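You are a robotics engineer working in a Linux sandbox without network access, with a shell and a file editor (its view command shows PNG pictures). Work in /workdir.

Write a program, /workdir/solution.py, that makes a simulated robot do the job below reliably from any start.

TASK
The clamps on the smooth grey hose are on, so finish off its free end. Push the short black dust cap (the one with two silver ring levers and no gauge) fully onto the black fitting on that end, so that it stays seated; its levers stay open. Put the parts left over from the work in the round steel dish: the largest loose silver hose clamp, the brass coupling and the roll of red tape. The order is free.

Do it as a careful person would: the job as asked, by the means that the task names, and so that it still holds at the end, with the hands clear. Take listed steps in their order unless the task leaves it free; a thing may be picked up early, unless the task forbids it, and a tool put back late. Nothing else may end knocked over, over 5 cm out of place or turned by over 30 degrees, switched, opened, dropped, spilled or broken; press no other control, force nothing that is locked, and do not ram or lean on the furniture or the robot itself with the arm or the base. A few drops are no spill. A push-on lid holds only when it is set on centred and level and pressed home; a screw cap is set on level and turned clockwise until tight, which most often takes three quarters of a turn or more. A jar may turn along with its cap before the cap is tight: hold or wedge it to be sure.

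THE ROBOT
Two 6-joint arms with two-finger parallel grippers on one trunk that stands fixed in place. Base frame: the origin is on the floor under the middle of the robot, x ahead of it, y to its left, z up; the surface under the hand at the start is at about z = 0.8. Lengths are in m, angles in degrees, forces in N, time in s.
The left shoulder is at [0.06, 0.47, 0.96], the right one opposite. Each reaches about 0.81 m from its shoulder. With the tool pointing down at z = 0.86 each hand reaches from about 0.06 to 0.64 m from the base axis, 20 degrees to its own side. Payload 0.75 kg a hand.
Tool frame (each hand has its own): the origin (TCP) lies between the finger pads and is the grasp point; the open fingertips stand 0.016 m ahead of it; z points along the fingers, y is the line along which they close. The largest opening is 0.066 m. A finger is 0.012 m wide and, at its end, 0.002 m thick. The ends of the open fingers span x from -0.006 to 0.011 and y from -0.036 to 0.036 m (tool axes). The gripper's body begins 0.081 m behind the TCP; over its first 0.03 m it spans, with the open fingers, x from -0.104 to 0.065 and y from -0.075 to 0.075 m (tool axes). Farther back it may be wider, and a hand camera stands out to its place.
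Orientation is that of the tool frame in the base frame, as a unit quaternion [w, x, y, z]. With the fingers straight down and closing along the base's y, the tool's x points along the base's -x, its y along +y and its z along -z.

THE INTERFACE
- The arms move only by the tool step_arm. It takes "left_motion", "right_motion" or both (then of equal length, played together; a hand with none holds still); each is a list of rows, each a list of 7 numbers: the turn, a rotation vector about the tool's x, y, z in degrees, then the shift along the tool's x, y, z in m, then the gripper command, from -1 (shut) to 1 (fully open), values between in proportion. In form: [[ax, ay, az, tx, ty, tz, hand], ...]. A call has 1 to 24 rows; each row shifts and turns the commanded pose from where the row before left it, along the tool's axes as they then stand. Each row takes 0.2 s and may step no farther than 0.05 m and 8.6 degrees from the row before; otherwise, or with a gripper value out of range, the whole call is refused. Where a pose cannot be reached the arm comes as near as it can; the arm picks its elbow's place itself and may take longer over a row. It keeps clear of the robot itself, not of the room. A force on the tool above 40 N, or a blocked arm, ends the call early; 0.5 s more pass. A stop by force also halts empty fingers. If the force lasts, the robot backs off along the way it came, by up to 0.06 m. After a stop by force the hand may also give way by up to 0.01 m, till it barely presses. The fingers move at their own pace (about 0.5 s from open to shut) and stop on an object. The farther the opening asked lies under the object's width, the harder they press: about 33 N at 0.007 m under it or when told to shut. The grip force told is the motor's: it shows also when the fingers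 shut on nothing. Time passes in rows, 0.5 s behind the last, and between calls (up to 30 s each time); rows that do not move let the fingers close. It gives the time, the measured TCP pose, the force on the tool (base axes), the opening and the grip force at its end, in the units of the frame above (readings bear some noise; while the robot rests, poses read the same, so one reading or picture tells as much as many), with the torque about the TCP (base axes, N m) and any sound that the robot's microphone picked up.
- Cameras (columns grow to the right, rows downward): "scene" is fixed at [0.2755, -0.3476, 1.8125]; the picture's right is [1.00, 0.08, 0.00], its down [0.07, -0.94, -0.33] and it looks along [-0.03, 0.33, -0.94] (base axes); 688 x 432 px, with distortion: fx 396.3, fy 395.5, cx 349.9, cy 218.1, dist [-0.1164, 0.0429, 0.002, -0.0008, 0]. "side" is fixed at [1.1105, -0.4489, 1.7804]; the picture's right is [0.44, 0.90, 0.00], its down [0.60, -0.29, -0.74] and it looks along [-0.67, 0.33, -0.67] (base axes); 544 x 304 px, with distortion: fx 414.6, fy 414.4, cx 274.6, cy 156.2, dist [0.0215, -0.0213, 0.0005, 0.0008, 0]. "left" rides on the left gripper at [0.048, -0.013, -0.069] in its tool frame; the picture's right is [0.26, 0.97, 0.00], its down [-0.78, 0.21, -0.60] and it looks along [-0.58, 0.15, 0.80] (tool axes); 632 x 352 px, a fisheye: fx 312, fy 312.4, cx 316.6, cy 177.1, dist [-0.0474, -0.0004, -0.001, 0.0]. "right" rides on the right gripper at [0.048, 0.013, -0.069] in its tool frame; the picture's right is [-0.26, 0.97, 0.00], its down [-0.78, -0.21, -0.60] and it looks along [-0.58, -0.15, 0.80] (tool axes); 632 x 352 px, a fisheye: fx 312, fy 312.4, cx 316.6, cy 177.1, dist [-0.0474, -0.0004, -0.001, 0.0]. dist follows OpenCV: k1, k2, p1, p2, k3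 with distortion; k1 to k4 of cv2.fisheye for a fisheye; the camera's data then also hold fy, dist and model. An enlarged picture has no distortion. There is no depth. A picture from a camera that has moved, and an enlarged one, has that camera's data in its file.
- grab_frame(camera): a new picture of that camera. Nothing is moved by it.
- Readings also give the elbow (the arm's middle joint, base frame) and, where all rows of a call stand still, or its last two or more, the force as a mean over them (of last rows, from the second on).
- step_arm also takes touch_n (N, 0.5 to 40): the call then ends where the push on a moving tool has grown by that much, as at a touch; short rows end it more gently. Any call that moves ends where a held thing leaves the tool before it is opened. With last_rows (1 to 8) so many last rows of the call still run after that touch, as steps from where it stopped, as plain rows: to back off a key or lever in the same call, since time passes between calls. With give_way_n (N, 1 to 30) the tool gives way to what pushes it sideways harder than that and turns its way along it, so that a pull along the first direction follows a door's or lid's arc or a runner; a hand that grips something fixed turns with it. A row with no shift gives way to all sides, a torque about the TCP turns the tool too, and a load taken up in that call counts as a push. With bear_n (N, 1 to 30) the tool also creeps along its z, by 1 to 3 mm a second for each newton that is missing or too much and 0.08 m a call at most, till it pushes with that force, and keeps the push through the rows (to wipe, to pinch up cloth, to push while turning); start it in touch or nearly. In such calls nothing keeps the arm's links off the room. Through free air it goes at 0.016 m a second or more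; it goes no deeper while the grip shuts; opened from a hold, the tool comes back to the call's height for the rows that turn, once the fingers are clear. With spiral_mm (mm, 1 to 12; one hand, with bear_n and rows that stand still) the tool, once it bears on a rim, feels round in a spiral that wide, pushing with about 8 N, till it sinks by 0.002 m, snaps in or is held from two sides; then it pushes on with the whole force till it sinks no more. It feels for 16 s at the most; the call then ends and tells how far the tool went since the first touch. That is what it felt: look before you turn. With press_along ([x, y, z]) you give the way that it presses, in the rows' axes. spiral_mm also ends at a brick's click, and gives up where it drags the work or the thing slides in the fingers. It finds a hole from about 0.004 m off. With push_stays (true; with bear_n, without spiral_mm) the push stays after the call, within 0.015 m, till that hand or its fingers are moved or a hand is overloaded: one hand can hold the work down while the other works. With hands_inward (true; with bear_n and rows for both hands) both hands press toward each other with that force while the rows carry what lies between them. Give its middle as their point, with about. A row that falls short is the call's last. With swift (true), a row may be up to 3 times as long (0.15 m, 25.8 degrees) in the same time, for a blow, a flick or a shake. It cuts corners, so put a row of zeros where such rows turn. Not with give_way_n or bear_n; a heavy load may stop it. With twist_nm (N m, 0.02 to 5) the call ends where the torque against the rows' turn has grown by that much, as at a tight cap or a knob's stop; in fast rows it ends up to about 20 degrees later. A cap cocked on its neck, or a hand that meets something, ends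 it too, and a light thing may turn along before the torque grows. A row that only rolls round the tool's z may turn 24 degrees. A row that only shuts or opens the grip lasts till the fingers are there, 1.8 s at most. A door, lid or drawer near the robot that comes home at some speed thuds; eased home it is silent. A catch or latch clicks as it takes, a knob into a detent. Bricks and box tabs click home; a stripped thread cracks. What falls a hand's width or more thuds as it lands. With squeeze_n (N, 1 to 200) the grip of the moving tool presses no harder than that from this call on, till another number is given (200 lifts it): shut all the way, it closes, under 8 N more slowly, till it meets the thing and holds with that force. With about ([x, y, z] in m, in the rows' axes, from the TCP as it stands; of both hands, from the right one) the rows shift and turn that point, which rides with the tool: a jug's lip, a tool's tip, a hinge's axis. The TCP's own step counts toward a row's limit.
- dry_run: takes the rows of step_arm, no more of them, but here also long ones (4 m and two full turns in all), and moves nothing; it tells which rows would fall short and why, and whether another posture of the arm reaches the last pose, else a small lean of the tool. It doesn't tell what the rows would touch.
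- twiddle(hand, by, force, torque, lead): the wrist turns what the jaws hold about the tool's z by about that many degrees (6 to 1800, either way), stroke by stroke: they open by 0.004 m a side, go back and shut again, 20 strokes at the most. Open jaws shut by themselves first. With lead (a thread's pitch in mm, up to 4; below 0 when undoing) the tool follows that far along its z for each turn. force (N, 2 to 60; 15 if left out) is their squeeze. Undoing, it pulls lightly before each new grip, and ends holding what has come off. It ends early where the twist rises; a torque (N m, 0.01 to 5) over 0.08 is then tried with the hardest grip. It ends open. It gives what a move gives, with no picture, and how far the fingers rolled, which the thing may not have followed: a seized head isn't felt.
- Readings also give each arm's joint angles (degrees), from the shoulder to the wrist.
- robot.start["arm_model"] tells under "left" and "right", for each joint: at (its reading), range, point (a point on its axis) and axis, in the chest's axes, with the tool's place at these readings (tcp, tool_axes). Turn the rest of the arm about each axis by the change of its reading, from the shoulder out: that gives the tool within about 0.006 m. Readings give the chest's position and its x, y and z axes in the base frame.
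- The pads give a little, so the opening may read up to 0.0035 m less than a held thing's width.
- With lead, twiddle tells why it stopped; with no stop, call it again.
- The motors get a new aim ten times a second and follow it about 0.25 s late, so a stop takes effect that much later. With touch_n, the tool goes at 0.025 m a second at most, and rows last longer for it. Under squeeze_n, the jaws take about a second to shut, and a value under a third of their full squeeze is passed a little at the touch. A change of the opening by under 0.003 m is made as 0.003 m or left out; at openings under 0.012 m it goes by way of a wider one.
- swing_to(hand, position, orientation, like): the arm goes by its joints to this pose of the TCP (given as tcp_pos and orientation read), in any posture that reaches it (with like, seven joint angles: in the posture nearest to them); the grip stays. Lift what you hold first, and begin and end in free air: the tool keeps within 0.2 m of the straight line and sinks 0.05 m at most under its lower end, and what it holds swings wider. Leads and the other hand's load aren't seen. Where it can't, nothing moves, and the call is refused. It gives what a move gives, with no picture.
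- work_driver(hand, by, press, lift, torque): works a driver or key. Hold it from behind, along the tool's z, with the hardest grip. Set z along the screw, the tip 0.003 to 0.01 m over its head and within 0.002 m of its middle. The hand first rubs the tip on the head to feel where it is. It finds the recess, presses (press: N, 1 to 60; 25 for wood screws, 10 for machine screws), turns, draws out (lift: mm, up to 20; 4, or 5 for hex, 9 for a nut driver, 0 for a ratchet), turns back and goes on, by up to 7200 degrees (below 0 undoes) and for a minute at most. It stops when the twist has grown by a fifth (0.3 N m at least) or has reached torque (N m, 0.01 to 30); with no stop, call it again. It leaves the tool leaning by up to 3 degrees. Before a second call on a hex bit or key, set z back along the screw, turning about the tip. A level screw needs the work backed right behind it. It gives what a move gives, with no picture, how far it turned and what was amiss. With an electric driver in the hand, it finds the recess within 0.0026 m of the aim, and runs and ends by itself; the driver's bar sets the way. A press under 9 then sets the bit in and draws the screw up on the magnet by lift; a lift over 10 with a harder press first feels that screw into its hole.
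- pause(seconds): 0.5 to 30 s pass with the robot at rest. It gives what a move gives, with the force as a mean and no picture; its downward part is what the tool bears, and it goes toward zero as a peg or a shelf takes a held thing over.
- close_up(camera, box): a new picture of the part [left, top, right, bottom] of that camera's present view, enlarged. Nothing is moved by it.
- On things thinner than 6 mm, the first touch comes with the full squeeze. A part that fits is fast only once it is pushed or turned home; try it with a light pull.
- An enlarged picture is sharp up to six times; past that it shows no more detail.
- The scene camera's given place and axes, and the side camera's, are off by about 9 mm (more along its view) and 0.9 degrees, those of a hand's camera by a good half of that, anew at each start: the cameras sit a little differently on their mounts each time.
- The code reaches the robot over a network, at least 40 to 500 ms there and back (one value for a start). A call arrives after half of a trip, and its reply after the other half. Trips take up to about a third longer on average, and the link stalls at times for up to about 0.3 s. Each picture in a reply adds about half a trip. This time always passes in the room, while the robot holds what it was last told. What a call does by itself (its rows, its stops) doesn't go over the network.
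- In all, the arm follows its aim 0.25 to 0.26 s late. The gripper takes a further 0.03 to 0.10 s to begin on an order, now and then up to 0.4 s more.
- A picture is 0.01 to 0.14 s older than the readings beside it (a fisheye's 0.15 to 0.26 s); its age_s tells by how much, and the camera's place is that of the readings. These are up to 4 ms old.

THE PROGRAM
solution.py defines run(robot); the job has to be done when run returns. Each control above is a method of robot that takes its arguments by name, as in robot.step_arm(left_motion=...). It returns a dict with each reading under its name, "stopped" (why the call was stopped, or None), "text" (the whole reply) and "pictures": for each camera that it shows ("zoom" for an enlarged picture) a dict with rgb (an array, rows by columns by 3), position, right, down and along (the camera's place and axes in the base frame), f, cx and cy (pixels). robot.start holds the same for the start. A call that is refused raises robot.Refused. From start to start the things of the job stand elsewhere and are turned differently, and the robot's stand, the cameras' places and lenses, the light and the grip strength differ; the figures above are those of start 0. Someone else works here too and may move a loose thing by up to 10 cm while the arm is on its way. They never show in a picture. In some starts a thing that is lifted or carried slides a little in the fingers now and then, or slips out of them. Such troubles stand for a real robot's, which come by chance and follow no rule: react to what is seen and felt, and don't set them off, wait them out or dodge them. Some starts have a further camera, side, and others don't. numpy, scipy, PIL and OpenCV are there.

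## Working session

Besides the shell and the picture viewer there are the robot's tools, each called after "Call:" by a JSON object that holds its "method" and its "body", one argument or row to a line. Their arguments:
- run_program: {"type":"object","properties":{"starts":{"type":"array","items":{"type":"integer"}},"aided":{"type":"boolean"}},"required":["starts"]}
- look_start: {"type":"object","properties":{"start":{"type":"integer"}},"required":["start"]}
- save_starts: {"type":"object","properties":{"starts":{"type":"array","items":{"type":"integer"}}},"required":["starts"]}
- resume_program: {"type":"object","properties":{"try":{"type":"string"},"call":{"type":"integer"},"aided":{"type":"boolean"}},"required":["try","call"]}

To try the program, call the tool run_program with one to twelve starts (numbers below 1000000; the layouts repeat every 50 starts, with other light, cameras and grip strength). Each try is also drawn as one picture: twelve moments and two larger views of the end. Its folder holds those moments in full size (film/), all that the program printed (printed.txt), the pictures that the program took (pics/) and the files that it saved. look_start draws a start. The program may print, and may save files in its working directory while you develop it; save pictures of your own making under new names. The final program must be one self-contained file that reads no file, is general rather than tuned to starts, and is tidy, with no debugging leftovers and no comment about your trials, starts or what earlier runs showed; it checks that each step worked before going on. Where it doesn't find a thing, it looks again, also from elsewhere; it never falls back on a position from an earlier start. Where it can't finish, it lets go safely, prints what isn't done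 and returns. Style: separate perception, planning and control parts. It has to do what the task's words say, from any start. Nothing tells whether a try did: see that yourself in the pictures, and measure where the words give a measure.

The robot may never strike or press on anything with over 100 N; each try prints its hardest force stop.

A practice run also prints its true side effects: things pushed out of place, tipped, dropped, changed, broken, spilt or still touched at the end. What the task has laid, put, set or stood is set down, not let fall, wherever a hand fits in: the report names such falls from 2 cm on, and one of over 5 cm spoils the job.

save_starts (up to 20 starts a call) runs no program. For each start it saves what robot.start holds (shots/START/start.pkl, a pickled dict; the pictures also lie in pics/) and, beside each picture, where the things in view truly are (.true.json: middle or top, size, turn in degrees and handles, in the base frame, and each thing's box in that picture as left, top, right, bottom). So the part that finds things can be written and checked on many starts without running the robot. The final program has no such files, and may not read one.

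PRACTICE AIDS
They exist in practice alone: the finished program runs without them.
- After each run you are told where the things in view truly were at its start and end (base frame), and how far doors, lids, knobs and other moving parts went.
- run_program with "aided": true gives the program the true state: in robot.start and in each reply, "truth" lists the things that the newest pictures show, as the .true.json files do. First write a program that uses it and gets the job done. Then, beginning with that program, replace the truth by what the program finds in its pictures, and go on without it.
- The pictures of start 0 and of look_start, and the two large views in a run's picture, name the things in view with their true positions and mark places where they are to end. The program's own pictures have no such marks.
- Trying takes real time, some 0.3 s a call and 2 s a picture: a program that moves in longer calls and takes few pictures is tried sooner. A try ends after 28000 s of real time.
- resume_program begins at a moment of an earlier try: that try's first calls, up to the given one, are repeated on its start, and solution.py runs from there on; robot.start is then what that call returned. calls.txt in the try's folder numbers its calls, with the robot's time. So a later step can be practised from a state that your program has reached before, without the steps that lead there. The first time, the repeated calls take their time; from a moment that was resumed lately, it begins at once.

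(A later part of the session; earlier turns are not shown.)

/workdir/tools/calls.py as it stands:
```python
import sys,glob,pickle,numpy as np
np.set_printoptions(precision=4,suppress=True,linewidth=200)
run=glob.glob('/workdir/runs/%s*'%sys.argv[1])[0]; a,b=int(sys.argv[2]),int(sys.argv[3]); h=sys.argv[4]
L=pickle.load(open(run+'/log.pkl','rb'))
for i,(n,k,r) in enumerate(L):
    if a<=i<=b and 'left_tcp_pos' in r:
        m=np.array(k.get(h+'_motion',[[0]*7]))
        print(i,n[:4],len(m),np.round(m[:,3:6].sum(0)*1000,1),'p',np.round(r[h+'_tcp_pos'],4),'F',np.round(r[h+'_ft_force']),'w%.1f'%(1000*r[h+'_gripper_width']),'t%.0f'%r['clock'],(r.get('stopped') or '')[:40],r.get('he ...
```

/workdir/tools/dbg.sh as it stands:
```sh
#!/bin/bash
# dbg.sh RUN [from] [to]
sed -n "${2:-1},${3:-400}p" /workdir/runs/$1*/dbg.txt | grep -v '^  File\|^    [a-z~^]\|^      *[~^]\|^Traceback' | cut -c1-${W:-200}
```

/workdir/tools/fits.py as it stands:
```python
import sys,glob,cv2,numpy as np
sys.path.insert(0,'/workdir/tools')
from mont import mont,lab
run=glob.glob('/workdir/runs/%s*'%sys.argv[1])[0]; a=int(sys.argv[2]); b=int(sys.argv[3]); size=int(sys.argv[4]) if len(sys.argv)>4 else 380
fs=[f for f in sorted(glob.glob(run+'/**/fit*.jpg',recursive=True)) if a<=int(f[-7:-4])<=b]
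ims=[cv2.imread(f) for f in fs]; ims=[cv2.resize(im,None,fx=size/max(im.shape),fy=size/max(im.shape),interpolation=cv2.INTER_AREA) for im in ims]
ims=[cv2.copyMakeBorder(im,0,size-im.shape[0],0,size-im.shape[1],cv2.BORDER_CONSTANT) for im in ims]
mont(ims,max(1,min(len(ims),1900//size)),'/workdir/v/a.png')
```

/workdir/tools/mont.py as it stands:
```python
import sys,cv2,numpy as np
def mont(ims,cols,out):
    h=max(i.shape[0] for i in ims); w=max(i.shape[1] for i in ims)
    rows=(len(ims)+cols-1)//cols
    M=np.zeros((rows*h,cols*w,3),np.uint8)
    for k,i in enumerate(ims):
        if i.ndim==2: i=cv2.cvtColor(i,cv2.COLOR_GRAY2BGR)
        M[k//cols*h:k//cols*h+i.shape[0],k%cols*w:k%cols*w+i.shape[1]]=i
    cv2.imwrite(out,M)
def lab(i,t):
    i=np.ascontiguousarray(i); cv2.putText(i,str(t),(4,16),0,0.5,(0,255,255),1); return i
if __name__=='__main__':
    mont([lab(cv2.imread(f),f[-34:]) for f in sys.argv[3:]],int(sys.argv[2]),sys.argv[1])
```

```bash
cd /workdir && grep -h "close_on: L" runs/02[1-4]*/dbg.txt | awk '{print}' | grep -E "w(19|2[0-9]|3[0-3])\.[0-9] " | cut -c1-200; python3 tools/calls.py 024_start34 8 25 left; ls runs/024_start34 runs/024_start34/film | head -120 | tr '\n' ' '
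```

```text
     [24] close_on: L p[0.313 0.007 0.817] off[-5.  1. -0.] w20.5 q[60. 44. 70.  3. 66. -4.] s0.529 lean 3 twist -3 err [-1.1 -0.  -0.7]
     [24] close_on: L p[0.271 0.059 0.816] off[  1.   5. -12.] w28.2 q[ 65.  32.  92.  -5.  54. -56.] s0.460 lean 4 twist -59 err [2.  0.  2.2]
     [25] close_on: L p[0.341 0.032 0.819] off[-0.  1.  3.] w21.6 q[ 57.  43.  71.   1.  67. -35.] s0.526 lean 1 twist -35 err [-0.6  0.   1.8]
     [23] close_on: L p[0.358 0.121 0.825] off[-2.  3. -7.] w21.5 q[ 46.  26. 101.  10.  44. -83.] s0.430 lean 12 twist -76 err [ 0.5  0.  -0.6]
     [21] close_on: L p[ 0.256 -0.019  0.819] off[-1. -4. 16.] w21.3 q[ 70.  51.  56.  -3.  83. -34.] s0.561 lean 10 twist -35 err [-1.  -0.   1.4]
     [25] close_on: L p[0.376 0.09  0.821] off[ -1.   5. -11.] w21.4 q[48. 32. 92.  9. 46. 30.] s0.462 lean 12 twist 36 err [ 1.2  0.  -0.7]
     [26] close_on: L p[0.341 0.032 0.819] off[ 0. -3.  8.] w21.6 q[ 57.  43.  71.   0.  67. -34.] s0.526 lean 0 twist -34 err [-0.4  0.   2.4]
     [18] close_on: L p[0.313 0.04  0.823] off[ -5.   3. -14.] w21.5 q[ 60.  37.  82.  -2.  59. -76.] s0.495 lean 3 twist -77 err [-1.2  0.   6.4]
     [21] close_on: L p[ 0.337 -0.046  0.825] off[ 1. -1. -5.] w21.6 q[ 67.  45.  68. -20.  52.  14.] s0.533 lean 22 twist 4 err [-0.1  0.  -0.2]
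     [25] close_on: L p[0.394 0.065 0.82 ] off[-1. -0. -5.] w21.4 q[ 50.  46.  64.   0.  74. -88.] s0.543 lean 4 twist -88 err [ 0.2 -0.   3. ]
     [23] close_on: L p[ 0.335 -0.048  0.829] off[-2.  0. -7.] w22.0 q[63. 44. 67. -2. 52. 68.] s0.535 lean 16 twist 67 err [2.2 0.  2.2]
     [22] close_on: L p[ 0.337 -0.045  0.822] off[-0.  1. -8.] w25.0 q[ 67.  45.  69. -21.  52.  15.] s0.531 lean 22 twist 4 err [-1.4  0.  -1.9]
     [24] close_on: L p[0.309 0.093 0.823] off[ -4.   1. -12.] w26.7 q[51. 29. 97. 15. 52. -8.] s0.442 lean 12 twist 1 err [ 2.4 -0.   2.6]
     [41] close_on: L p[ 0.278 -0.04   0.818] off[-2.  3. -7.] w21.4 q[69. 45. 68. -6. 60. 11.] s0.532 lean 9 twist 8 err [-0.3  0.  -0.8]
9 step 3 [0. 0. 0.] p [ 0.3061 -0.0126  0.9433] F [-12.  25.  -6.] w50.0 t24  
10 step 5 [-31.1  -8.6  55.7] p [ 0.3174 -0.0469  0.8742] F [ 11. -23.  -1.] w50.0 t26  
12 step 2 [ 4.6  0.7 21.5] p [ 0.3234 -0.0474  0.8611] F [  6. -14.   0.] w50.0 t28  
13 step 1 [ 4.1 -2.2  7. ] p [ 0.3233 -0.0479  0.8617] F [ 3. -6.  3.] w50.0 t29  
14 step 1 [ 4.6 -2.1  7.6] p [ 0.3213 -0.0471  0.8567] F [-5. 11.  1.] w50.0 t30  
15 step 1 [1.1 0.4 2.7] p [ 0.3211 -0.0461  0.8529] F [-5. 12.  0.] w50.0 t30  
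17 step 2 [ 2.4  2.7 18.8] p [ 0.3287 -0.0455  0.8384] F [ 0. -2.  5.] w50.0 t32  
18 step 1 [ 0.7 -0.1  1.9] p [ 0.3293 -0.0461  0.8366] F [ 1. -6.  6.] w50.0 t33  
20 step 2 [ 1.1  2.3 14. ] p [ 0.3346 -0.044   0.8242] F [-4.  8.  9.] w49.6 t34  
21 step 1 [-1.5  0.2  0.6] p [ 0.3351 -0.0443  0.824 ] F [-12.  22.   6.] w49.8 t35  
22 step 3 [0. 0. 0.] p [ 0.3366 -0.0446  0.822 ] F [-9. 21.  3.] w25.0 t36  
23 step 7 [-16.2  15.2 -99.9] p [ 0.3219 -0.0338  0.8951] F [ -0.   3. -10.] w25.0 t39  
24 step 9 [141.4 192.  -28.5] p [0.3397 0.0343 0.9126] F [ 1. -1.  1.] w0.0 t40 stopped in row 3 (left hand): the held t 
25 step 15 [ 248.8  370.4 -140.2] p [0.2896 0.4989 1.0244] F [ 1. -1. -9.] w0.0 t44  
runs/024_start34: calls.txt dbg.txt film film.png fit001.jpg fit002.jpg fit003.jpg fit004.jpg fit005.jpg fit006.jpg fit007.jpg fit008.jpg fit009.jpg fit010.jpg fit011.jpg fit012.jpg fit013.jpg fit014.jpg fit015.jpg fit016.jpg fit017.jpg fit018.jpg fit019.jpg fit020.jpg fit021.jpg fit022.jpg fit023.jpg fit024.jpg fit025.jpg fit026.jpg fit027.jpg fit028.jpg fit029.jpg fit030.jpg fit031.jpg fit032.jpg fit033.jpg fit034.jpg fit035.jpg fit036.jpg fit037.jpg fit038.jpg fit039.jpg fit040.jpg fit041.jpg fit042.jpg fit043.jpg fit044.jpg fit045.jpg fit046.jpg fit047.jpg fit048.jpg fit049.jpg fit050.jpg fit051.jpg fit052.jpg fit053.jpg fit054.jpg fit055.jpg fit056.jpg fit057.jpg fit058.jpg fit059.jpg fit060.jpg fit061.jpg fit062.jpg fit063.jpg fit064.jpg fit065.jpg fit066.jpg fit067.jpg fit068.jpg fit069.jpg fit070.jpg fit071.jpg fit072.jpg fit073.jpg fit074.jpg fit075.jpg fit076.jpg fit077.jpg fit078.jpg fit079.jpg fit080.jpg fit081.jpg log.pkl pics printed.txt solution.py  runs/024_start34/film: 00_0s.png 01_32s.png 02_59s.png 03_88s.png 04_120s.png 05_154s.png 06_207s.png 07_255s.png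 08_321s.png 09_398s.png 10_494s.png 11_582s.png 
```

```bash
cd /workdir && python3 tools/fits.py 024_start34 3 5 600; sed -n 1,30p runs/024_start34/calls.txt | cut -c1-200
```

```text
1 0.1 s grab_frame
2 0.8 s grab_frame
3 5.0 s step_arm
4 5.2 s close_up
5 5.4 s close_up
6 5.7 s close_up
7 20.9 s step_arm
8 21.0 s grab_frame
9 24.4 s step_arm
10 26.1 s step_arm
11 26.2 s close_up
12 27.9 s step_arm
13 28.7 s step_arm
14 29.5 s step_arm
15 30.4 s step_arm
16 30.5 s close_up
17 31.9 s step_arm
18 32.7 s step_arm
19 32.9 s close_up
20 34.3 s step_arm
21 35.1 s step_arm
22 36.5 s step_arm
23 38.6 s step_arm
24 40.3 s step_arm
25 44.0 s step_arm
26 44.1 s close_up
27 44.3 s close_up
28 44.6 s close_up
29 52.6 s step_arm
30 55.8 s step_arm
```

View /workdir/v/a.png

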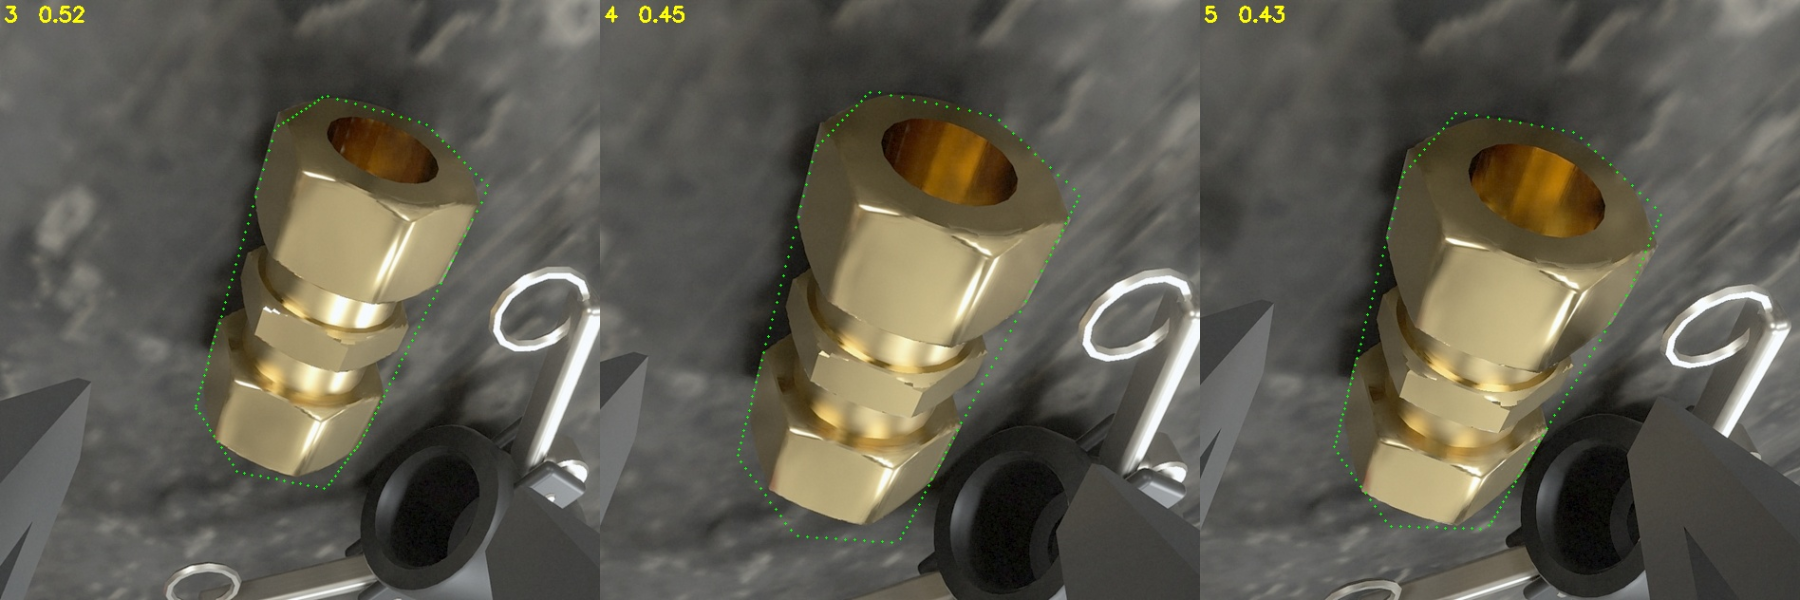

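```bash
cd /workdir && W=260 tools/dbg.sh 024_start24 1 32; python3 tools/calls.py 024_start24 6 46 right; python3 tools/fits.py 024_start24 3 5 600
```

```text
  fit1  score 0.45 moved [-3.3  2.6 -2.3] [-0.3 -0.2 -0. ] at [0.348 0.086 1.029] yaw 179.9 pitch 0.3
  fit2  score 0.50 moved [ 1.1  1.3 -1. ] [0.2 0.3 0.3] at [ 0.317 -0.155  1.029] yaw 179.8 pitch 0.7
[2] look_round [coupling dish fitting] [coupling clamp tape cap]
     [6] search: {dish: 0.98, fitting: 0.9, cap: 0.95, coupling: 1.0, clamp: 0.86, tape: 0.99} dish(0.386 0.190 0.800 y0 p0) fitting(0.456 -0.310 0.821 y136 p5) cap(0.345 -0.074 0.818 y180 p0) coupling(0.300 -0.044 0.800 y150 p0) clamp(0.431 0.046 0.800 y15 p0
[6] stow coupling
[6] inspect L coupling
     [8] spot: {coupling: 0.98, cap: 0.92, clamp: 0.86, tape: 0.56}(0.301 -0.039 0.800 y150 p0)
[8] inspect L coupling
     [10] spot: {coupling: 0.99, cap: 0.93, clamp: 0.86, tape: 0.57}(0.301 -0.036 0.800 y150 p0)
[11] inspect R coupling
     [13] spot: {coupling: 0.97, cap: 0.85, clamp: 0.37, tape: 0.09}(0.294 -0.043 0.800 y150 p0)
  fit3  score 0.59 moved [  0.3   0.4 -15.6] [ 0.5 -1.9  1.9] at [ 0.294 -0.043  0.784] yaw 151.9 pitch 1.9
  fit4  score 0.37 moved [-0.6 -0.6 -0.8] [-0.1  0.4 -1. ] at [ 0.295 -0.043  0.784] yaw 150.9 pitch 1.5
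  fit5  score 0.34 moved [-0.6  0.8 -0.7] [ 0.2 -0.  -0.2] at [ 0.295 -0.044  0.783] yaw 150.8 pitch 1.5
   [29] step_arm stopped in row 1 (right hand): the force on the tool passed its limit at 53 N (the reading []
   MISHAP in close_on stopped in row 1 (right hand): the force on the tool passed its limit at 53 N (the readings are from after the stop); the commanded pose is now the me
While dealing with the brass coupling: stopped in row 1 (right hand): the force on the tool passed its limit at 53 N (the readings are from after the stop); the commanded pose is now the measured one.
[29] look_round [coupling] [coupling clamp tape cap]
     [34] search: {cap: 0.94, coupling: 0.47, clamp: 0.86, tape: 0.99} dish(0.386 0.190 0.800 y0 p0) fitting(0.456 -0.310 0.821 y136 p5) cap(0.345 -0.074 0.818 y180 p0) clamp(0.431 0.046 0.800 y15 p0) tape(0.290 -0.180 0.800 y0 p0)
     [37] search: {coupling: 0.46} dish(0.386 0.190 0.800 y0 p0) fitting(0.456 -0.310 0.821 y136 p5) cap(0.345 -0.074 0.818 y180 p0) clamp(0.431 0.046 0.800 y15 p0) tape(0.290 -0.180 0.800 y0 p0)
     [39] search: {coupling: 0.02} dish(0.386 0.190 0.800 y0 p0) fitting(0.456 -0.310 0.821 y136 p5) cap(0.345 -0.074 0.818 y180 p0) clamp(0.431 0.046 0.800 y15 p0) tape(0.290 -0.180 0.800 y0 p0)
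     [42] search: {coupling: 0.52} dish(0.386 0.190 0.800 y0 p0) fitting(0.456 -0.310 0.821 y136 p5) cap(0.345 -0.074 0.818 y180 p0) clamp(0.431 0.046 0.800 y15 p0) tape(0.290 -0.180 0.800 y0 p0)
   [44] step_arm  ['heard: thud, thud, thud, thud']
     [46] search: {coupling: 0.58} dish(0.386 0.190 0.800 y0 p0) fitting(0.456 -0.310 0.821 y136 p5) cap(0.345 -0.074 0.818 y180 p0) clamp(0.431 0.046 0.800 y15 p0) tape(0.290 -0.180 0.800 y0 p0)
     [49] search: {coupling: 0.49} dish(0.386 0.190 0.800 y0 p0) fitting(0.456 -0.310 0.821 y136 p5) cap(0.345 -0.074 0.818 y180 p0) clamp(0.431 0.046 0.800 y15 p0) tape(0.290 -0.180 0.800 y0 p0)
[50] stow coupling
  fit6  score 0.73 moved [-1.   7.8 -2.2] [ 1.4  0.7 -0. ] at [0.385 0.198 0.798] yaw 0.0 pitch -0.7
  fit7  score 0.00 moved [0. 0. 0.] [0. 0. 0.] at [0.385 0.198 0.814] yaw 0.0 pitch 0.0
  fit8  score 0.00 moved [0. 0. 0.] [0. 0. 0.] at [0.385 0.198 0.814] yaw 0.0 pitch 0.0
     [54] look_in_dish: 
   MISHAP in stow the brass coupling is not seen in the dish
While dealing with the brass coupling: the brass coupling is not seen in the dish.
7 step 1 [0 0 0] p [ 0.2916 -0.4994  1.0287] F [12. -0.  3.] w66.0 t21  
9 step 1 [0 0 0] p [ 0.2916 -0.4994  1.0287] F [12. -0.  2.] w66.0 t24  
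11 step 1 [0 0 0] p [ 0.2916 -0.4994  1.0287] F [13. -1.  3.] w66.0 t30  
12 step 15 [-179.4  358.2   90. ] p [ 0.2771 -0.0847  0.943 ] F [ -8. -16.  -4.] w66.0 t34  
14 step 3 [0. 0. 0.] p [ 0.2768 -0.0833  0.9432] F [ -9. -17.  -4.] w50.0 t38  
15 step 13 [-30.8 -21.6  55. ] p [ 0.2937 -0.0455  0.8873] F [ -9. -17.  -0.] w50.0 t41  
17 step 5 [-0.4 -2.8 52.9] p [ 0.2944 -0.0363  0.8405] F [1. 5. 5.] w50.0 t43  
18 step 1 [2.7 5.7 6. ] p [ 0.2944 -0.0401  0.8339] F [1. 3. 4.] w50.0 t44  
19 step 1 [ 0.5  1.6 -0.4] p [ 0.2936 -0.0446  0.8306] F [4. 7. 5.] w50.0 t45  
20 step 1 [-0.6 -1.4 -2.7] p [ 0.2931 -0.045   0.8305] F [-4. -6. -0.] w50.0 t46  
21 step 1 [-0.4 -1.8 -2.8] p [ 0.2929 -0.0454  0.8305] F [ -6. -13.  -1.] w50.0 t46  
23 step 2 [-0.2 -3.5 16.9] p [ 0.2971 -0.0383  0.8226] F [4. 4. 5.] w50.0 t48  
24 step 1 [-0.7  4.9  9. ] p [ 0.2951 -0.0406  0.816 ] F [-2. -4.  8.] w49.9 t49  
25 step 1 [-0.2  1.2  1.7] p [ 0.2949 -0.0409  0.816 ] F [-2. -7.  6.] w49.4 t50  
26 step 1 [-0.2  1.   1.7] p [ 0.2949 -0.0409  0.816 ] F [ 0. -3.  9.] w49.4 t50  
28 step 2 [ 0.4  1.8 13.1] p [ 0.2953 -0.0405  0.816 ] F [-4. -9. 23.] w50.2 t52  
29 step 3 [0. 0. 0.] p [ 0.2934 -0.0426  0.8156] F [ 1.  3. -1.] w44.3 t53 stopped in row 1 (right hand): the force 
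30 step 7 [ -1.4   0.3 -99.4] p [ 0.2919 -0.0472  0.8975] F [ -2.  -1. -10.] w28.2 t55  
31 step 21 [ 329.5  -57.5 -116.5] p [ 0.2858 -0.4993  1.026 ] F [ 0.  1. -9.] w28.2 t60  
38 step 1 [0 0 0] p [ 0.286  -0.5001  1.0267] F [ -0.   2. -11.] w28.2 t70  
40 step 1 [0 0 0] p [ 0.2861 -0.5001  1.0268] F [ -1.   2. -11.] w28.2 t73  
41 step 1 [0 0 0] p [ 0.286  -0.5002  1.0268] F [ -0.   1. -11.] w28.2 t76  
43 step 1 [0 0 0] p [ 0.2861 -0.5002  1.0268] F [ -0.   1. -10.] w28.2 t80  
44 step 3 [0. 0. 0.] p [ 0.2859 -0.5012  1.0272] F [-1.  1. -9.] w66.0 t82  thud, thud, thud, thud
45 step 7 [-68.1 163.4 -30. ] p [ 0.3174 -0.328   1.0624] F [-11.  -7.  -9.] w66.0 t84  
```

View /workdir/v/a.png

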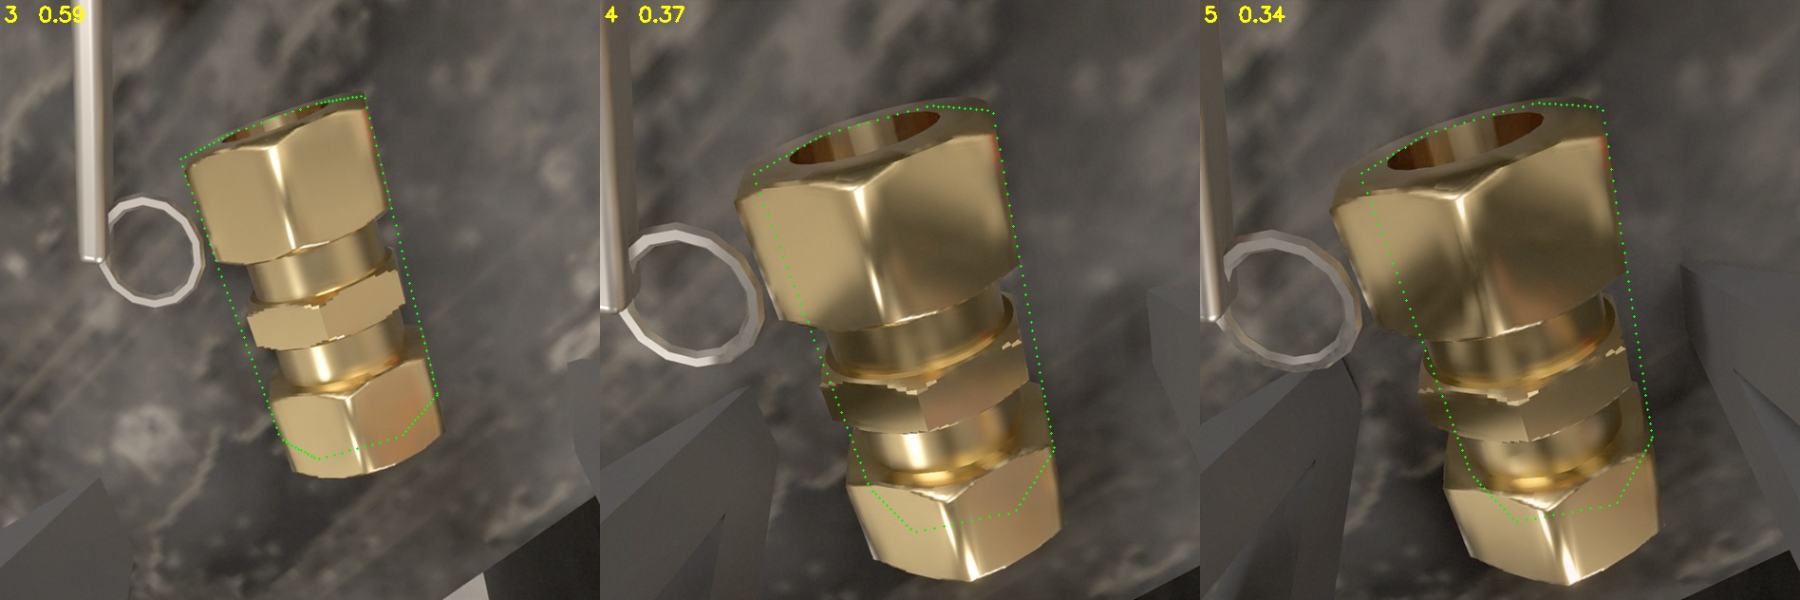

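```bash
cd /workdir && W=230 tools/dbg.sh 024_start8 3 28; echo; W=230 tools/dbg.sh 024_start9 3 75 | grep -v "fit[0-9]* *score 0.[4-9]"; python3 tools/calls.py 024_start9 154 167 left
```

```text
[2] look_round [coupling dish fitting] [coupling clamp tape cap]
     [6] search: {dish: 0.97, fitting: 0.91, cap: 0.9, coupling: 1.0, clamp: 0.82, tape: 1.0} dish(0.370 0.244 0.800 y0 p0) fitting(0.479 -0.243 0.821 y136 p5) cap(0.366 -0.007 0.818 y180 p0) coupling(0.272 0.111 0.800 y130 p0) cl
[6] stow coupling
[6] inspect L coupling
     [8] spot: {coupling: 0.94, cap: 0.8, clamp: 0.58}(0.286 0.084 0.800 y130 p0)
  fit3  score 0.50 moved [ -1.4 -10.9  -2.1] [10.7  2.7 -2.1] at [0.295 0.09  0.798] yaw 128.1 pitch -2.9
  fit4  score 0.55 moved [-3.9 -3.8  3.1] [0.2 0.4 1.5] at [0.301 0.089 0.8  ] yaw 129.7 pitch -3.0
  fit5  score 0.57 moved [ 1.3 -0.7  1.5] [ 1.1 -0.4  0.2] at [0.3   0.091 0.802] yaw 129.9 pitch -2.5
     [24] close_on: L p[0.309 0.093 0.823] off[ -4.   1. -12.] w26.7 q[51. 29. 97. 15. 52. -8.] s0.442 lean 12 twist 1 err [ 2.4 -0.   2.6]
  fit6  score 0.19 moved [ 18.4 -35.5   5.2] [-1.5  0.6 -0. ] at [0.388 0.208 0.805] yaw -0.0 pitch -0.6
  fit7  score 0.74 moved [ 22.  -24.5   0.6] [-3.6  2.7 -0. ] at [0.392 0.219 0.801] yaw -0.1 pitch -2.7
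     [33] lower: True(0.423 0.221 0.837 y80 p-0)[ 1.  -0.2 -0. ]
     [34] let_go: L p[0.423 0.222 0.835] off[ 1.  3. -5.] w36.6 q[ 34.  27.  96.   0.  57. -66.] s0.446
  fit8  score 0.69 moved [-0.7  1.3  0.4] [ 0.2  0.3 -0. ] at [0.391 0.221 0.801] yaw -0.1 pitch -2.9
  fit9  score 0.51 moved [-7.6  4.3  1.6] [0.6 3.  2.4] at [0.418 0.22  0.816] yaw 82.4 pitch -2.9
     [39] look_in_dish: coupling(0.027 -0.001 0.816 y82 p-3)
[39] stow clamp
[39] inspect L clamp
     [41] spot: {clamp: 0.86, cap: 0.62}(0.489 0.007 0.800 y-135 p0)
[42] inspect R clamp
     [44] spot: {clamp: 0.64, cap: 0.38}(0.501 0.028 0.800 y-150 p0)
[45] inspect L clamp
     [47] spot: {clamp: 0.85, cap: 0.48}(0.490 0.009 0.800 y-135 p0)
[48] inspect R clamp
     [50] spot: {clamp: 0.64, cap: 0.39}(0.503 0.029 0.800 y-150 p0)
   MISHAP in stow the wide clamp is out of reach

[2] look_round [coupling dish fitting] [coupling clamp tape cap]
     [6] search: {dish: 0.97, fitting: 0.92, cap: 0.92, coupling: 1.0, clamp: 0.85, tape: 1.0} dish(0.391 0.173 0.800 y0 p0) fitting(0.472 -0.316 0.821 y136 p5) cap(0.357 -0.084 0.818 y180 p0) coupling(0.286 0.006 0.800 y130 p0) c
[6] stow coupling
[6] inspect L coupling
     [8] spot: {coupling: 1.0, cap: 0.84}(0.286 0.019 0.800 y130 p0)
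  fit4  score 0.00 moved [0. 0. 0.] [0. 0. 0.] at [0.288 0.017 0.779] yaw 129.4 pitch 1.5
  fit5  score 0.00 moved [0. 0. 0.] [0. 0. 0.] at [0.288 0.017 0.779] yaw 129.4 pitch 1.5
   MISHAP in close_on the left hand lost sight of the brass coupling
While dealing with the brass coupling: the left hand lost sight of the brass coupling.
[18] look_round [coupling] [coupling clamp tape cap]
     [23] search: {cap: 0.92, coupling: 1.0, clamp: 0.85, tape: 1.0} dish(0.391 0.173 0.800 y0 p0) fitting(0.472 -0.316 0.821 y136 p5) cap(0.357 -0.084 0.818 y180 p0) coupling(0.287 -0.050 0.800 y120 p0) clamp(0.465 -0.076 0.800 y
[23] stow coupling
[23] inspect L coupling
     [26] spot: {coupling: 0.91, cap: 0.87, clamp: 0.38, tape: 0.85}(0.287 -0.037 0.800 y120 p0)
     [41] close_on: L p[ 0.278 -0.04   0.818] off[-2.  3. -7.] w21.4 q[69. 45. 68. -6. 60. 11.] s0.532 lean 9 twist 8 err [-0.3  0.  -0.8]
     [51] lower: True(0.425 0.204 0.836 y99 p-6)[-0.  -2.5 -0.8]
     [52] let_go: L p[0.426 0.204 0.835] off[ 1.  9. -6.] w30.9 q[ 37.  24. 102.  -3.  44. -42.] s0.424
     [57] look_in_dish: coupling(0.029 0.022 0.814 y101 p3)
[57] stow clamp
[58] inspect R clamp
     [60] spot: {clamp: 0.67, cap: 0.37, tape: 0.0}(0.453 -0.068 0.800 y0 p0)
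     [70] close_on: R p[ 0.457 -0.068  0.819] off[-1. -2. -5.] w43.0 q[45. 55. 47.  0. 80.  6.] s0.576 lean 2 twist -6 err [-0.5 -0.  -1. ]
     [79] lower: True(0.311 0.019 0.815 y-123 p0)[0.2 1.1 2.1]
     [80] let_go: R p[0.312 0.02  0.816] off[ -3.  -5. -10.] w55.9 q[63. 49. 60. -0. 71.  6.] s0.553
[83] inspect L clamp
     [85] spot: {clamp: 0.86, cap: 0.78}(0.316 0.029 0.800 y30 p0)
     [99] close_on: L p[0.307 0.028 0.816] off[-2.  3. -9.] w43.3 q[ 62.  40.  77.  -4.  64. -55.] s0.510 lean 4 twist -57 err [-0.8 -0.   0.3]
     [108] lower: True(0.392 0.161 0.828 y80 p-0)[ 0.4 -0.9  3.9]
     [109] let_go: L p[0.391 0.161 0.828] off[ -2.   6. -11.] w53.1 q[ 43.  30.  93.  -0.  57. -57.] s0.458
     [114] look_in_dish: coupling(0.029 0.022 0.814 y101 p3) clamp(-0.000 -0.027 0.814 y46 p4)
[114] stow tape
[115] inspect R tape
     [118] spot: {tape: 1.0, cap: 0.77}(0.299 -0.218 0.800 y0 p0)
     [130] close_on: R p[ 0.291 -0.202  0.819] off[-5. -2. -6.] w12.7 q[ 49.  18. 117.   0.  48.   9.] s0.366 lean 2 twist -9 err [-0.5  0.  -0.6]
     [138] lower: True(0.287 0.029 0.818 y-93 p-0)[-0.3 -0.7  0.8]
     [139] let_go: R p[0.287 0.029 0.819] off[-5. -0. -5.] w26.7 q[ 66.  48.  60.   0.  71. -21.] s0.551
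[142] inspect L tape
     [144] spot: {tape: 1.0, cap: 0.76}(0.312 0.033 0.800 y0 p0)
     [158] close_on: L p[0.327 0.042 0.813] off[-3.  3. -7.] w13.4 q[59. 40. 77. -4. 63.  1.] s0.508 lean 4 twist -0 err [-0.4  0.  -1.4]
     [164] lower: False(0.386 0.236 0.830 y150 p0)[ 4.6 -2.9 25.2]
     [165] let_go: L p[0.386 0.235 0.841] off[-2.  3. -6.] w23.4 q[ 36.  21. 106.   0.  54.   6.] s0.410
  fit29  score 0.17 moved [-1.  12.6 -8.3] [1.3 3.2 1.8] at [0.37  0.218 0.826] yaw 32.3 pitch -2.6
     [171] look_in_dish: coupling(0.029 0.022 0.814 y101 p3) clamp(-0.000 -0.027 0.814 y46 p4) tape(-0.021 0.023 0.810 y26 p4)
[171] hand_over 
[172] inspect R cap
     [175] spot: {cap: 0.89}(0.345 -0.081 0.818 y180 p0)
154 step 2 [ 0.  -3.  15.9] p [0.3319 0.0387 0.8344] F [ 1. -2.  6.] w34.0 t223  
155 step 1 [ 4.2 -1.8  8.1] p [0.3296 0.042  0.8264] F [ 2. -4.  5.] w34.0 t224  
157 step 1 [ 0.7 -2.2 11.6] p [0.3278 0.0424 0.8137] F [ 1. -0.  4.] w34.0 t225  
158 step 3 [0. 0. 0.] p [0.3274 0.0421 0.8133] F [1. 0. 5.] w13.4 t227  
159 step 7 [   1.1    4.2 -108.5] p [0.3221 0.0451 0.8971] F [ 0. -0. -9.] w13.4 t229  
160 step 7 [ 99.2 147.9 -18.8] p [0.3751 0.212  0.9312] F [ 13. -12.  -0.] w13.4 t231  
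162 step 3 [ 3.7 24.9 45.5] p [0.3863 0.2327 0.9002] F [ 2. -1.  5.] w13.4 t234  
163 step 4 [ 1.5  2.1 40.7] p [0.3876 0.2359 0.8603] F [ 2. -2.  5.] w13.4 t235  
164 step 2 [ 1.  -1.3 18.8] p [0.3905 0.2327 0.8547] F [ 4.  0. 28.] w13.4 t236  
165 step 3 [0. 0. 0.] p [0.3855 0.2349 0.8406] F [ 2. -1.  5.] w23.4 t237  
166 step 5 [  0.5   0.5 -80. ] p [0.3821 0.2365 0.9022] F [-0. -0. -8.] w23.4 t239  
167 step 3 [0. 0. 0.] p [0.3822 0.2362 0.9034] F [-2. -1. -8.] w65.9 t240  
```

```bash
cd /workdir && W=230 tools/dbg.sh 024_start9 20 75 | grep "fit\(9\|1[01]\|1[89]\|20\|2[789]\|3[01]\) "; python3 tools/fits.py 024_start9 27 30 470
```

```text
  fit9  score 0.67 moved [-1.3 26.4 -2.9] [ 4.3 -1.8  0. ] at [0.39  0.199 0.797] yaw -0.1 pitch 1.8
  fit10  score 0.73 moved [ 3.4 -3.7 -1.1] [-1.  -0.5 -0. ] at [0.393 0.195 0.796] yaw -0.1 pitch 2.3
  fit11  score 0.40 moved [19.8  3.3  1.9] [ 0.5 -1.4  1.1] at [0.422 0.218 0.814] yaw 101.1 pitch 2.9
  fit18  score 0.65 moved [ 0.8  0.7 -0.5] [-0.2  0.  -0. ] at [0.394 0.196 0.795] yaw -0.1 pitch 2.3
  fit19  score 0.73 moved [-0.2  1.2  0.8] [ 0.2  0.  -0. ] at [0.394 0.197 0.796] yaw -0.1 pitch 2.3
  fit20  score 0.53 moved [6.5 5.6 1.1] [ 0.6 -3.7  6.3] at [0.393 0.171 0.814] yaw 46.5 pitch 3.7
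  fit27  score 0.47 moved [ 1.1  2.1 -0.1] [-0.3  0.1 -0. ] at [0.395 0.199 0.796] yaw -0.1 pitch 2.2
  fit28  score 0.69 moved [-1.2 -3.9  0.3] [ 0.1 -0.1 -0. ] at [0.393 0.196 0.796] yaw -0.1 pitch 2.3
  fit29  score 0.17 moved [-1.  12.6 -8.3] [1.3 3.2 1.8] at [0.37  0.218 0.826] yaw 32.3 pitch -2.6
  fit30  score 0.58 moved [  1.6  12.  -24.9] [ 3.1 -3.7 -4.4] at [0.373 0.219 0.81 ] yaw 26.2 pitch 4.3
  fit31  score 0.43 moved [-7.9  0.3 -2.8] [ 1.9 -0.7 -1.2] at [ 0.353 -0.081  0.815] yaw 178.8 pitch 0.7
```

View /workdir/v/a.png

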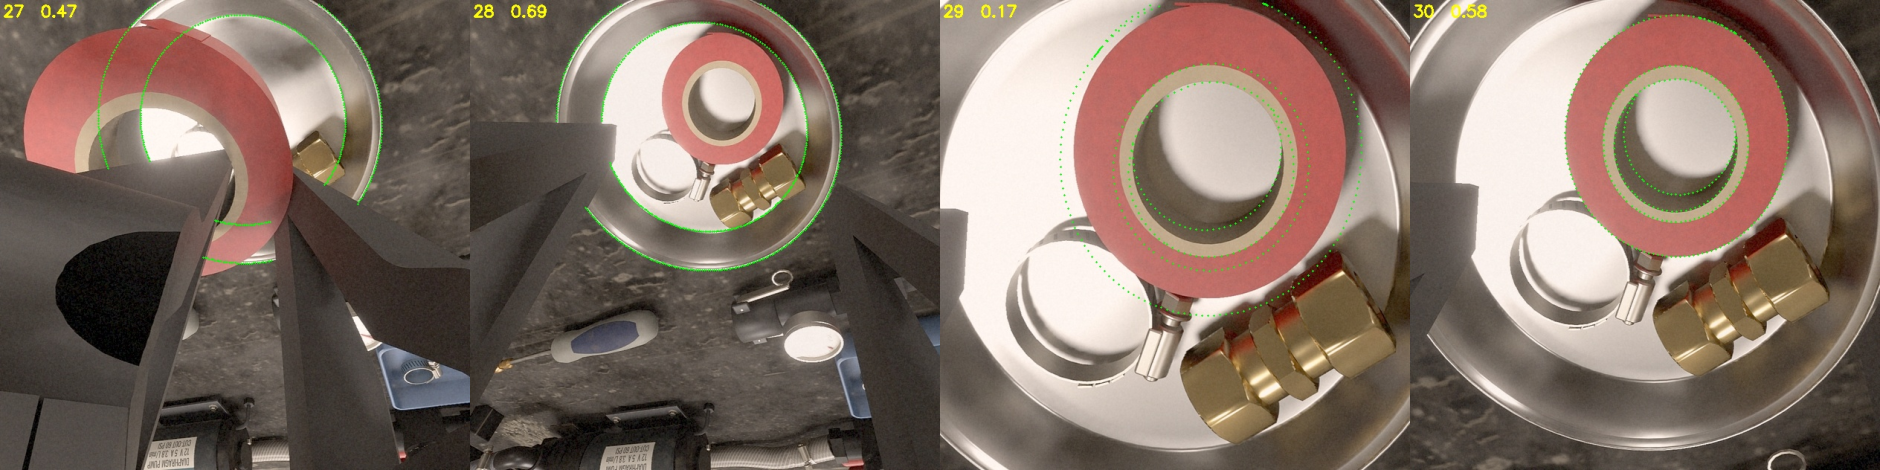

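```bash
cd /workdir && W=230 tools/dbg.sh 024_start9 3 30 | grep "fit"; python3 tools/fits.py 024_start9 3 11 380; python3 tools/calls.py 024_start9 38 54 left
```

```text
[2] look_round [coupling dish fitting] [coupling clamp tape cap]
     [6] search: {dish: 0.97, fitting: 0.92, cap: 0.92, coupling: 1.0, clamp: 0.85, tape: 1.0} dish(0.391 0.173 0.800 y0 p0) fitting(0.472 -0.316 0.821 y136 p5) cap(0.357 -0.084 0.818 y180 p0) coupling(0.286 0.006 0.800 y130 p0) c
  fit3  score 0.55 moved [ -3.1   0.1 -21. ] [ 2.9 -1.5 -0.6] at [0.288 0.017 0.779] yaw 129.4 pitch 1.5
  fit4  score 0.00 moved [0. 0. 0.] [0. 0. 0.] at [0.288 0.017 0.779] yaw 129.4 pitch 1.5
  fit5  score 0.00 moved [0. 0. 0.] [0. 0. 0.] at [0.288 0.017 0.779] yaw 129.4 pitch 1.5
     [23] search: {cap: 0.92, coupling: 1.0, clamp: 0.85, tape: 1.0} dish(0.391 0.173 0.800 y0 p0) fitting(0.472 -0.316 0.821 y136 p5) cap(0.357 -0.084 0.818 y180 p0) coupling(0.287 -0.050 0.800 y120 p0) clamp(0.465 -0.076 0.800 y
  fit6  score 0.69 moved [ -4.1   1.9 -10.7] [ 7.4 -0.9  1.2] at [ 0.287 -0.042  0.789] yaw 121.1 pitch 1.0
  fit7  score 0.55 moved [5.3 6.1 1. ] [-0.7  0.5 -1. ] at [ 0.279 -0.04   0.791] yaw 120.1 pitch 0.4
  fit8  score 0.58 moved [1.4 1.1 2.1] [-0.6  0.2 -0.3] at [ 0.278 -0.04   0.793] yaw 119.8 pitch 0.1
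  fit9  score 0.67 moved [-1.3 26.4 -2.9] [ 4.3 -1.8  0. ] at [0.39  0.199 0.797] yaw -0.1 pitch 1.8
  fit10  score 0.73 moved [ 3.4 -3.7 -1.1] [-1.  -0.5 -0. ] at [0.393 0.195 0.796] yaw -0.1 pitch 2.3
  fit11  score 0.40 moved [19.8  3.3  1.9] [ 0.5 -1.4  1.1] at [0.422 0.218 0.814] yaw 101.1 pitch 2.9
39 step 1 [ 1.9 -1.9  7.9] p [ 0.279  -0.041   0.8258] F [ 2. -3.  4.] w50.0 t63  
40 step 1 [ 2.6 -0.1  7. ] p [ 0.2782 -0.0395  0.8188] F [ 1. -2.  4.] w50.0 t64  
41 step 3 [0. 0. 0.] p [ 0.2778 -0.0396  0.8176] F [-3. 10.  4.] w21.4 t65  
42 step 7 [  -7.5    4.4 -103.8] p [ 0.2705 -0.0328  0.8946] F [ -0.  -0. -10.] w21.4 t67  
43 step 9 [111.  217.3 -26.8] p [0.3721 0.1866 0.9302] F [ 13. -11.  -3.] w21.4 t70  
45 step 7 [-12.1  49.7  41.6] p [0.423  0.2005 0.9059] F [ 0. -0.  4.] w21.4 t73  
46 step 4 [ 7.4 -3.2 39.1] p [0.4259 0.2032 0.8682] F [ 1. -2.  5.] w21.4 t74  
47 step 1 [ 1.  -0.9  1.2] p [0.4261 0.2047 0.8659] F [-0.  1.  3.] w21.4 t75  
48 step 2 [ 1.3 -3.9 17.3] p [0.4234 0.2039 0.8494] F [ 1. -2.  7.] w21.4 t76  
49 step 2 [ 1.3 -0.4 13.2] p [0.424  0.2008 0.8367] F [-1. -4.  8.] w21.4 t77  
50 step 1 [2.3 0.9 0.3] p [0.4241 0.2011 0.8355] F [ 1. -6.  9.] w21.4 t78  
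51 step 1 [ 2.1  0.9 -0.5] p [0.4247 0.2018 0.8354] F [-1. -5.  5.] w21.4 t79  
52 step 3 [0. 0. 0.] p [0.4258 0.2043 0.8353] F [-1. -4.  5.] w30.9 t80  
53 step 6 [ -3.4   5.9 -85.9] p [0.417  0.2147 0.9022] F [ 0. -1. -9.] w31.4 t82  
54 step 3 [0. 0. 0.] p [0.417  0.2145 0.9041] F [-1. -0. -9.] w65.9 t84  
```

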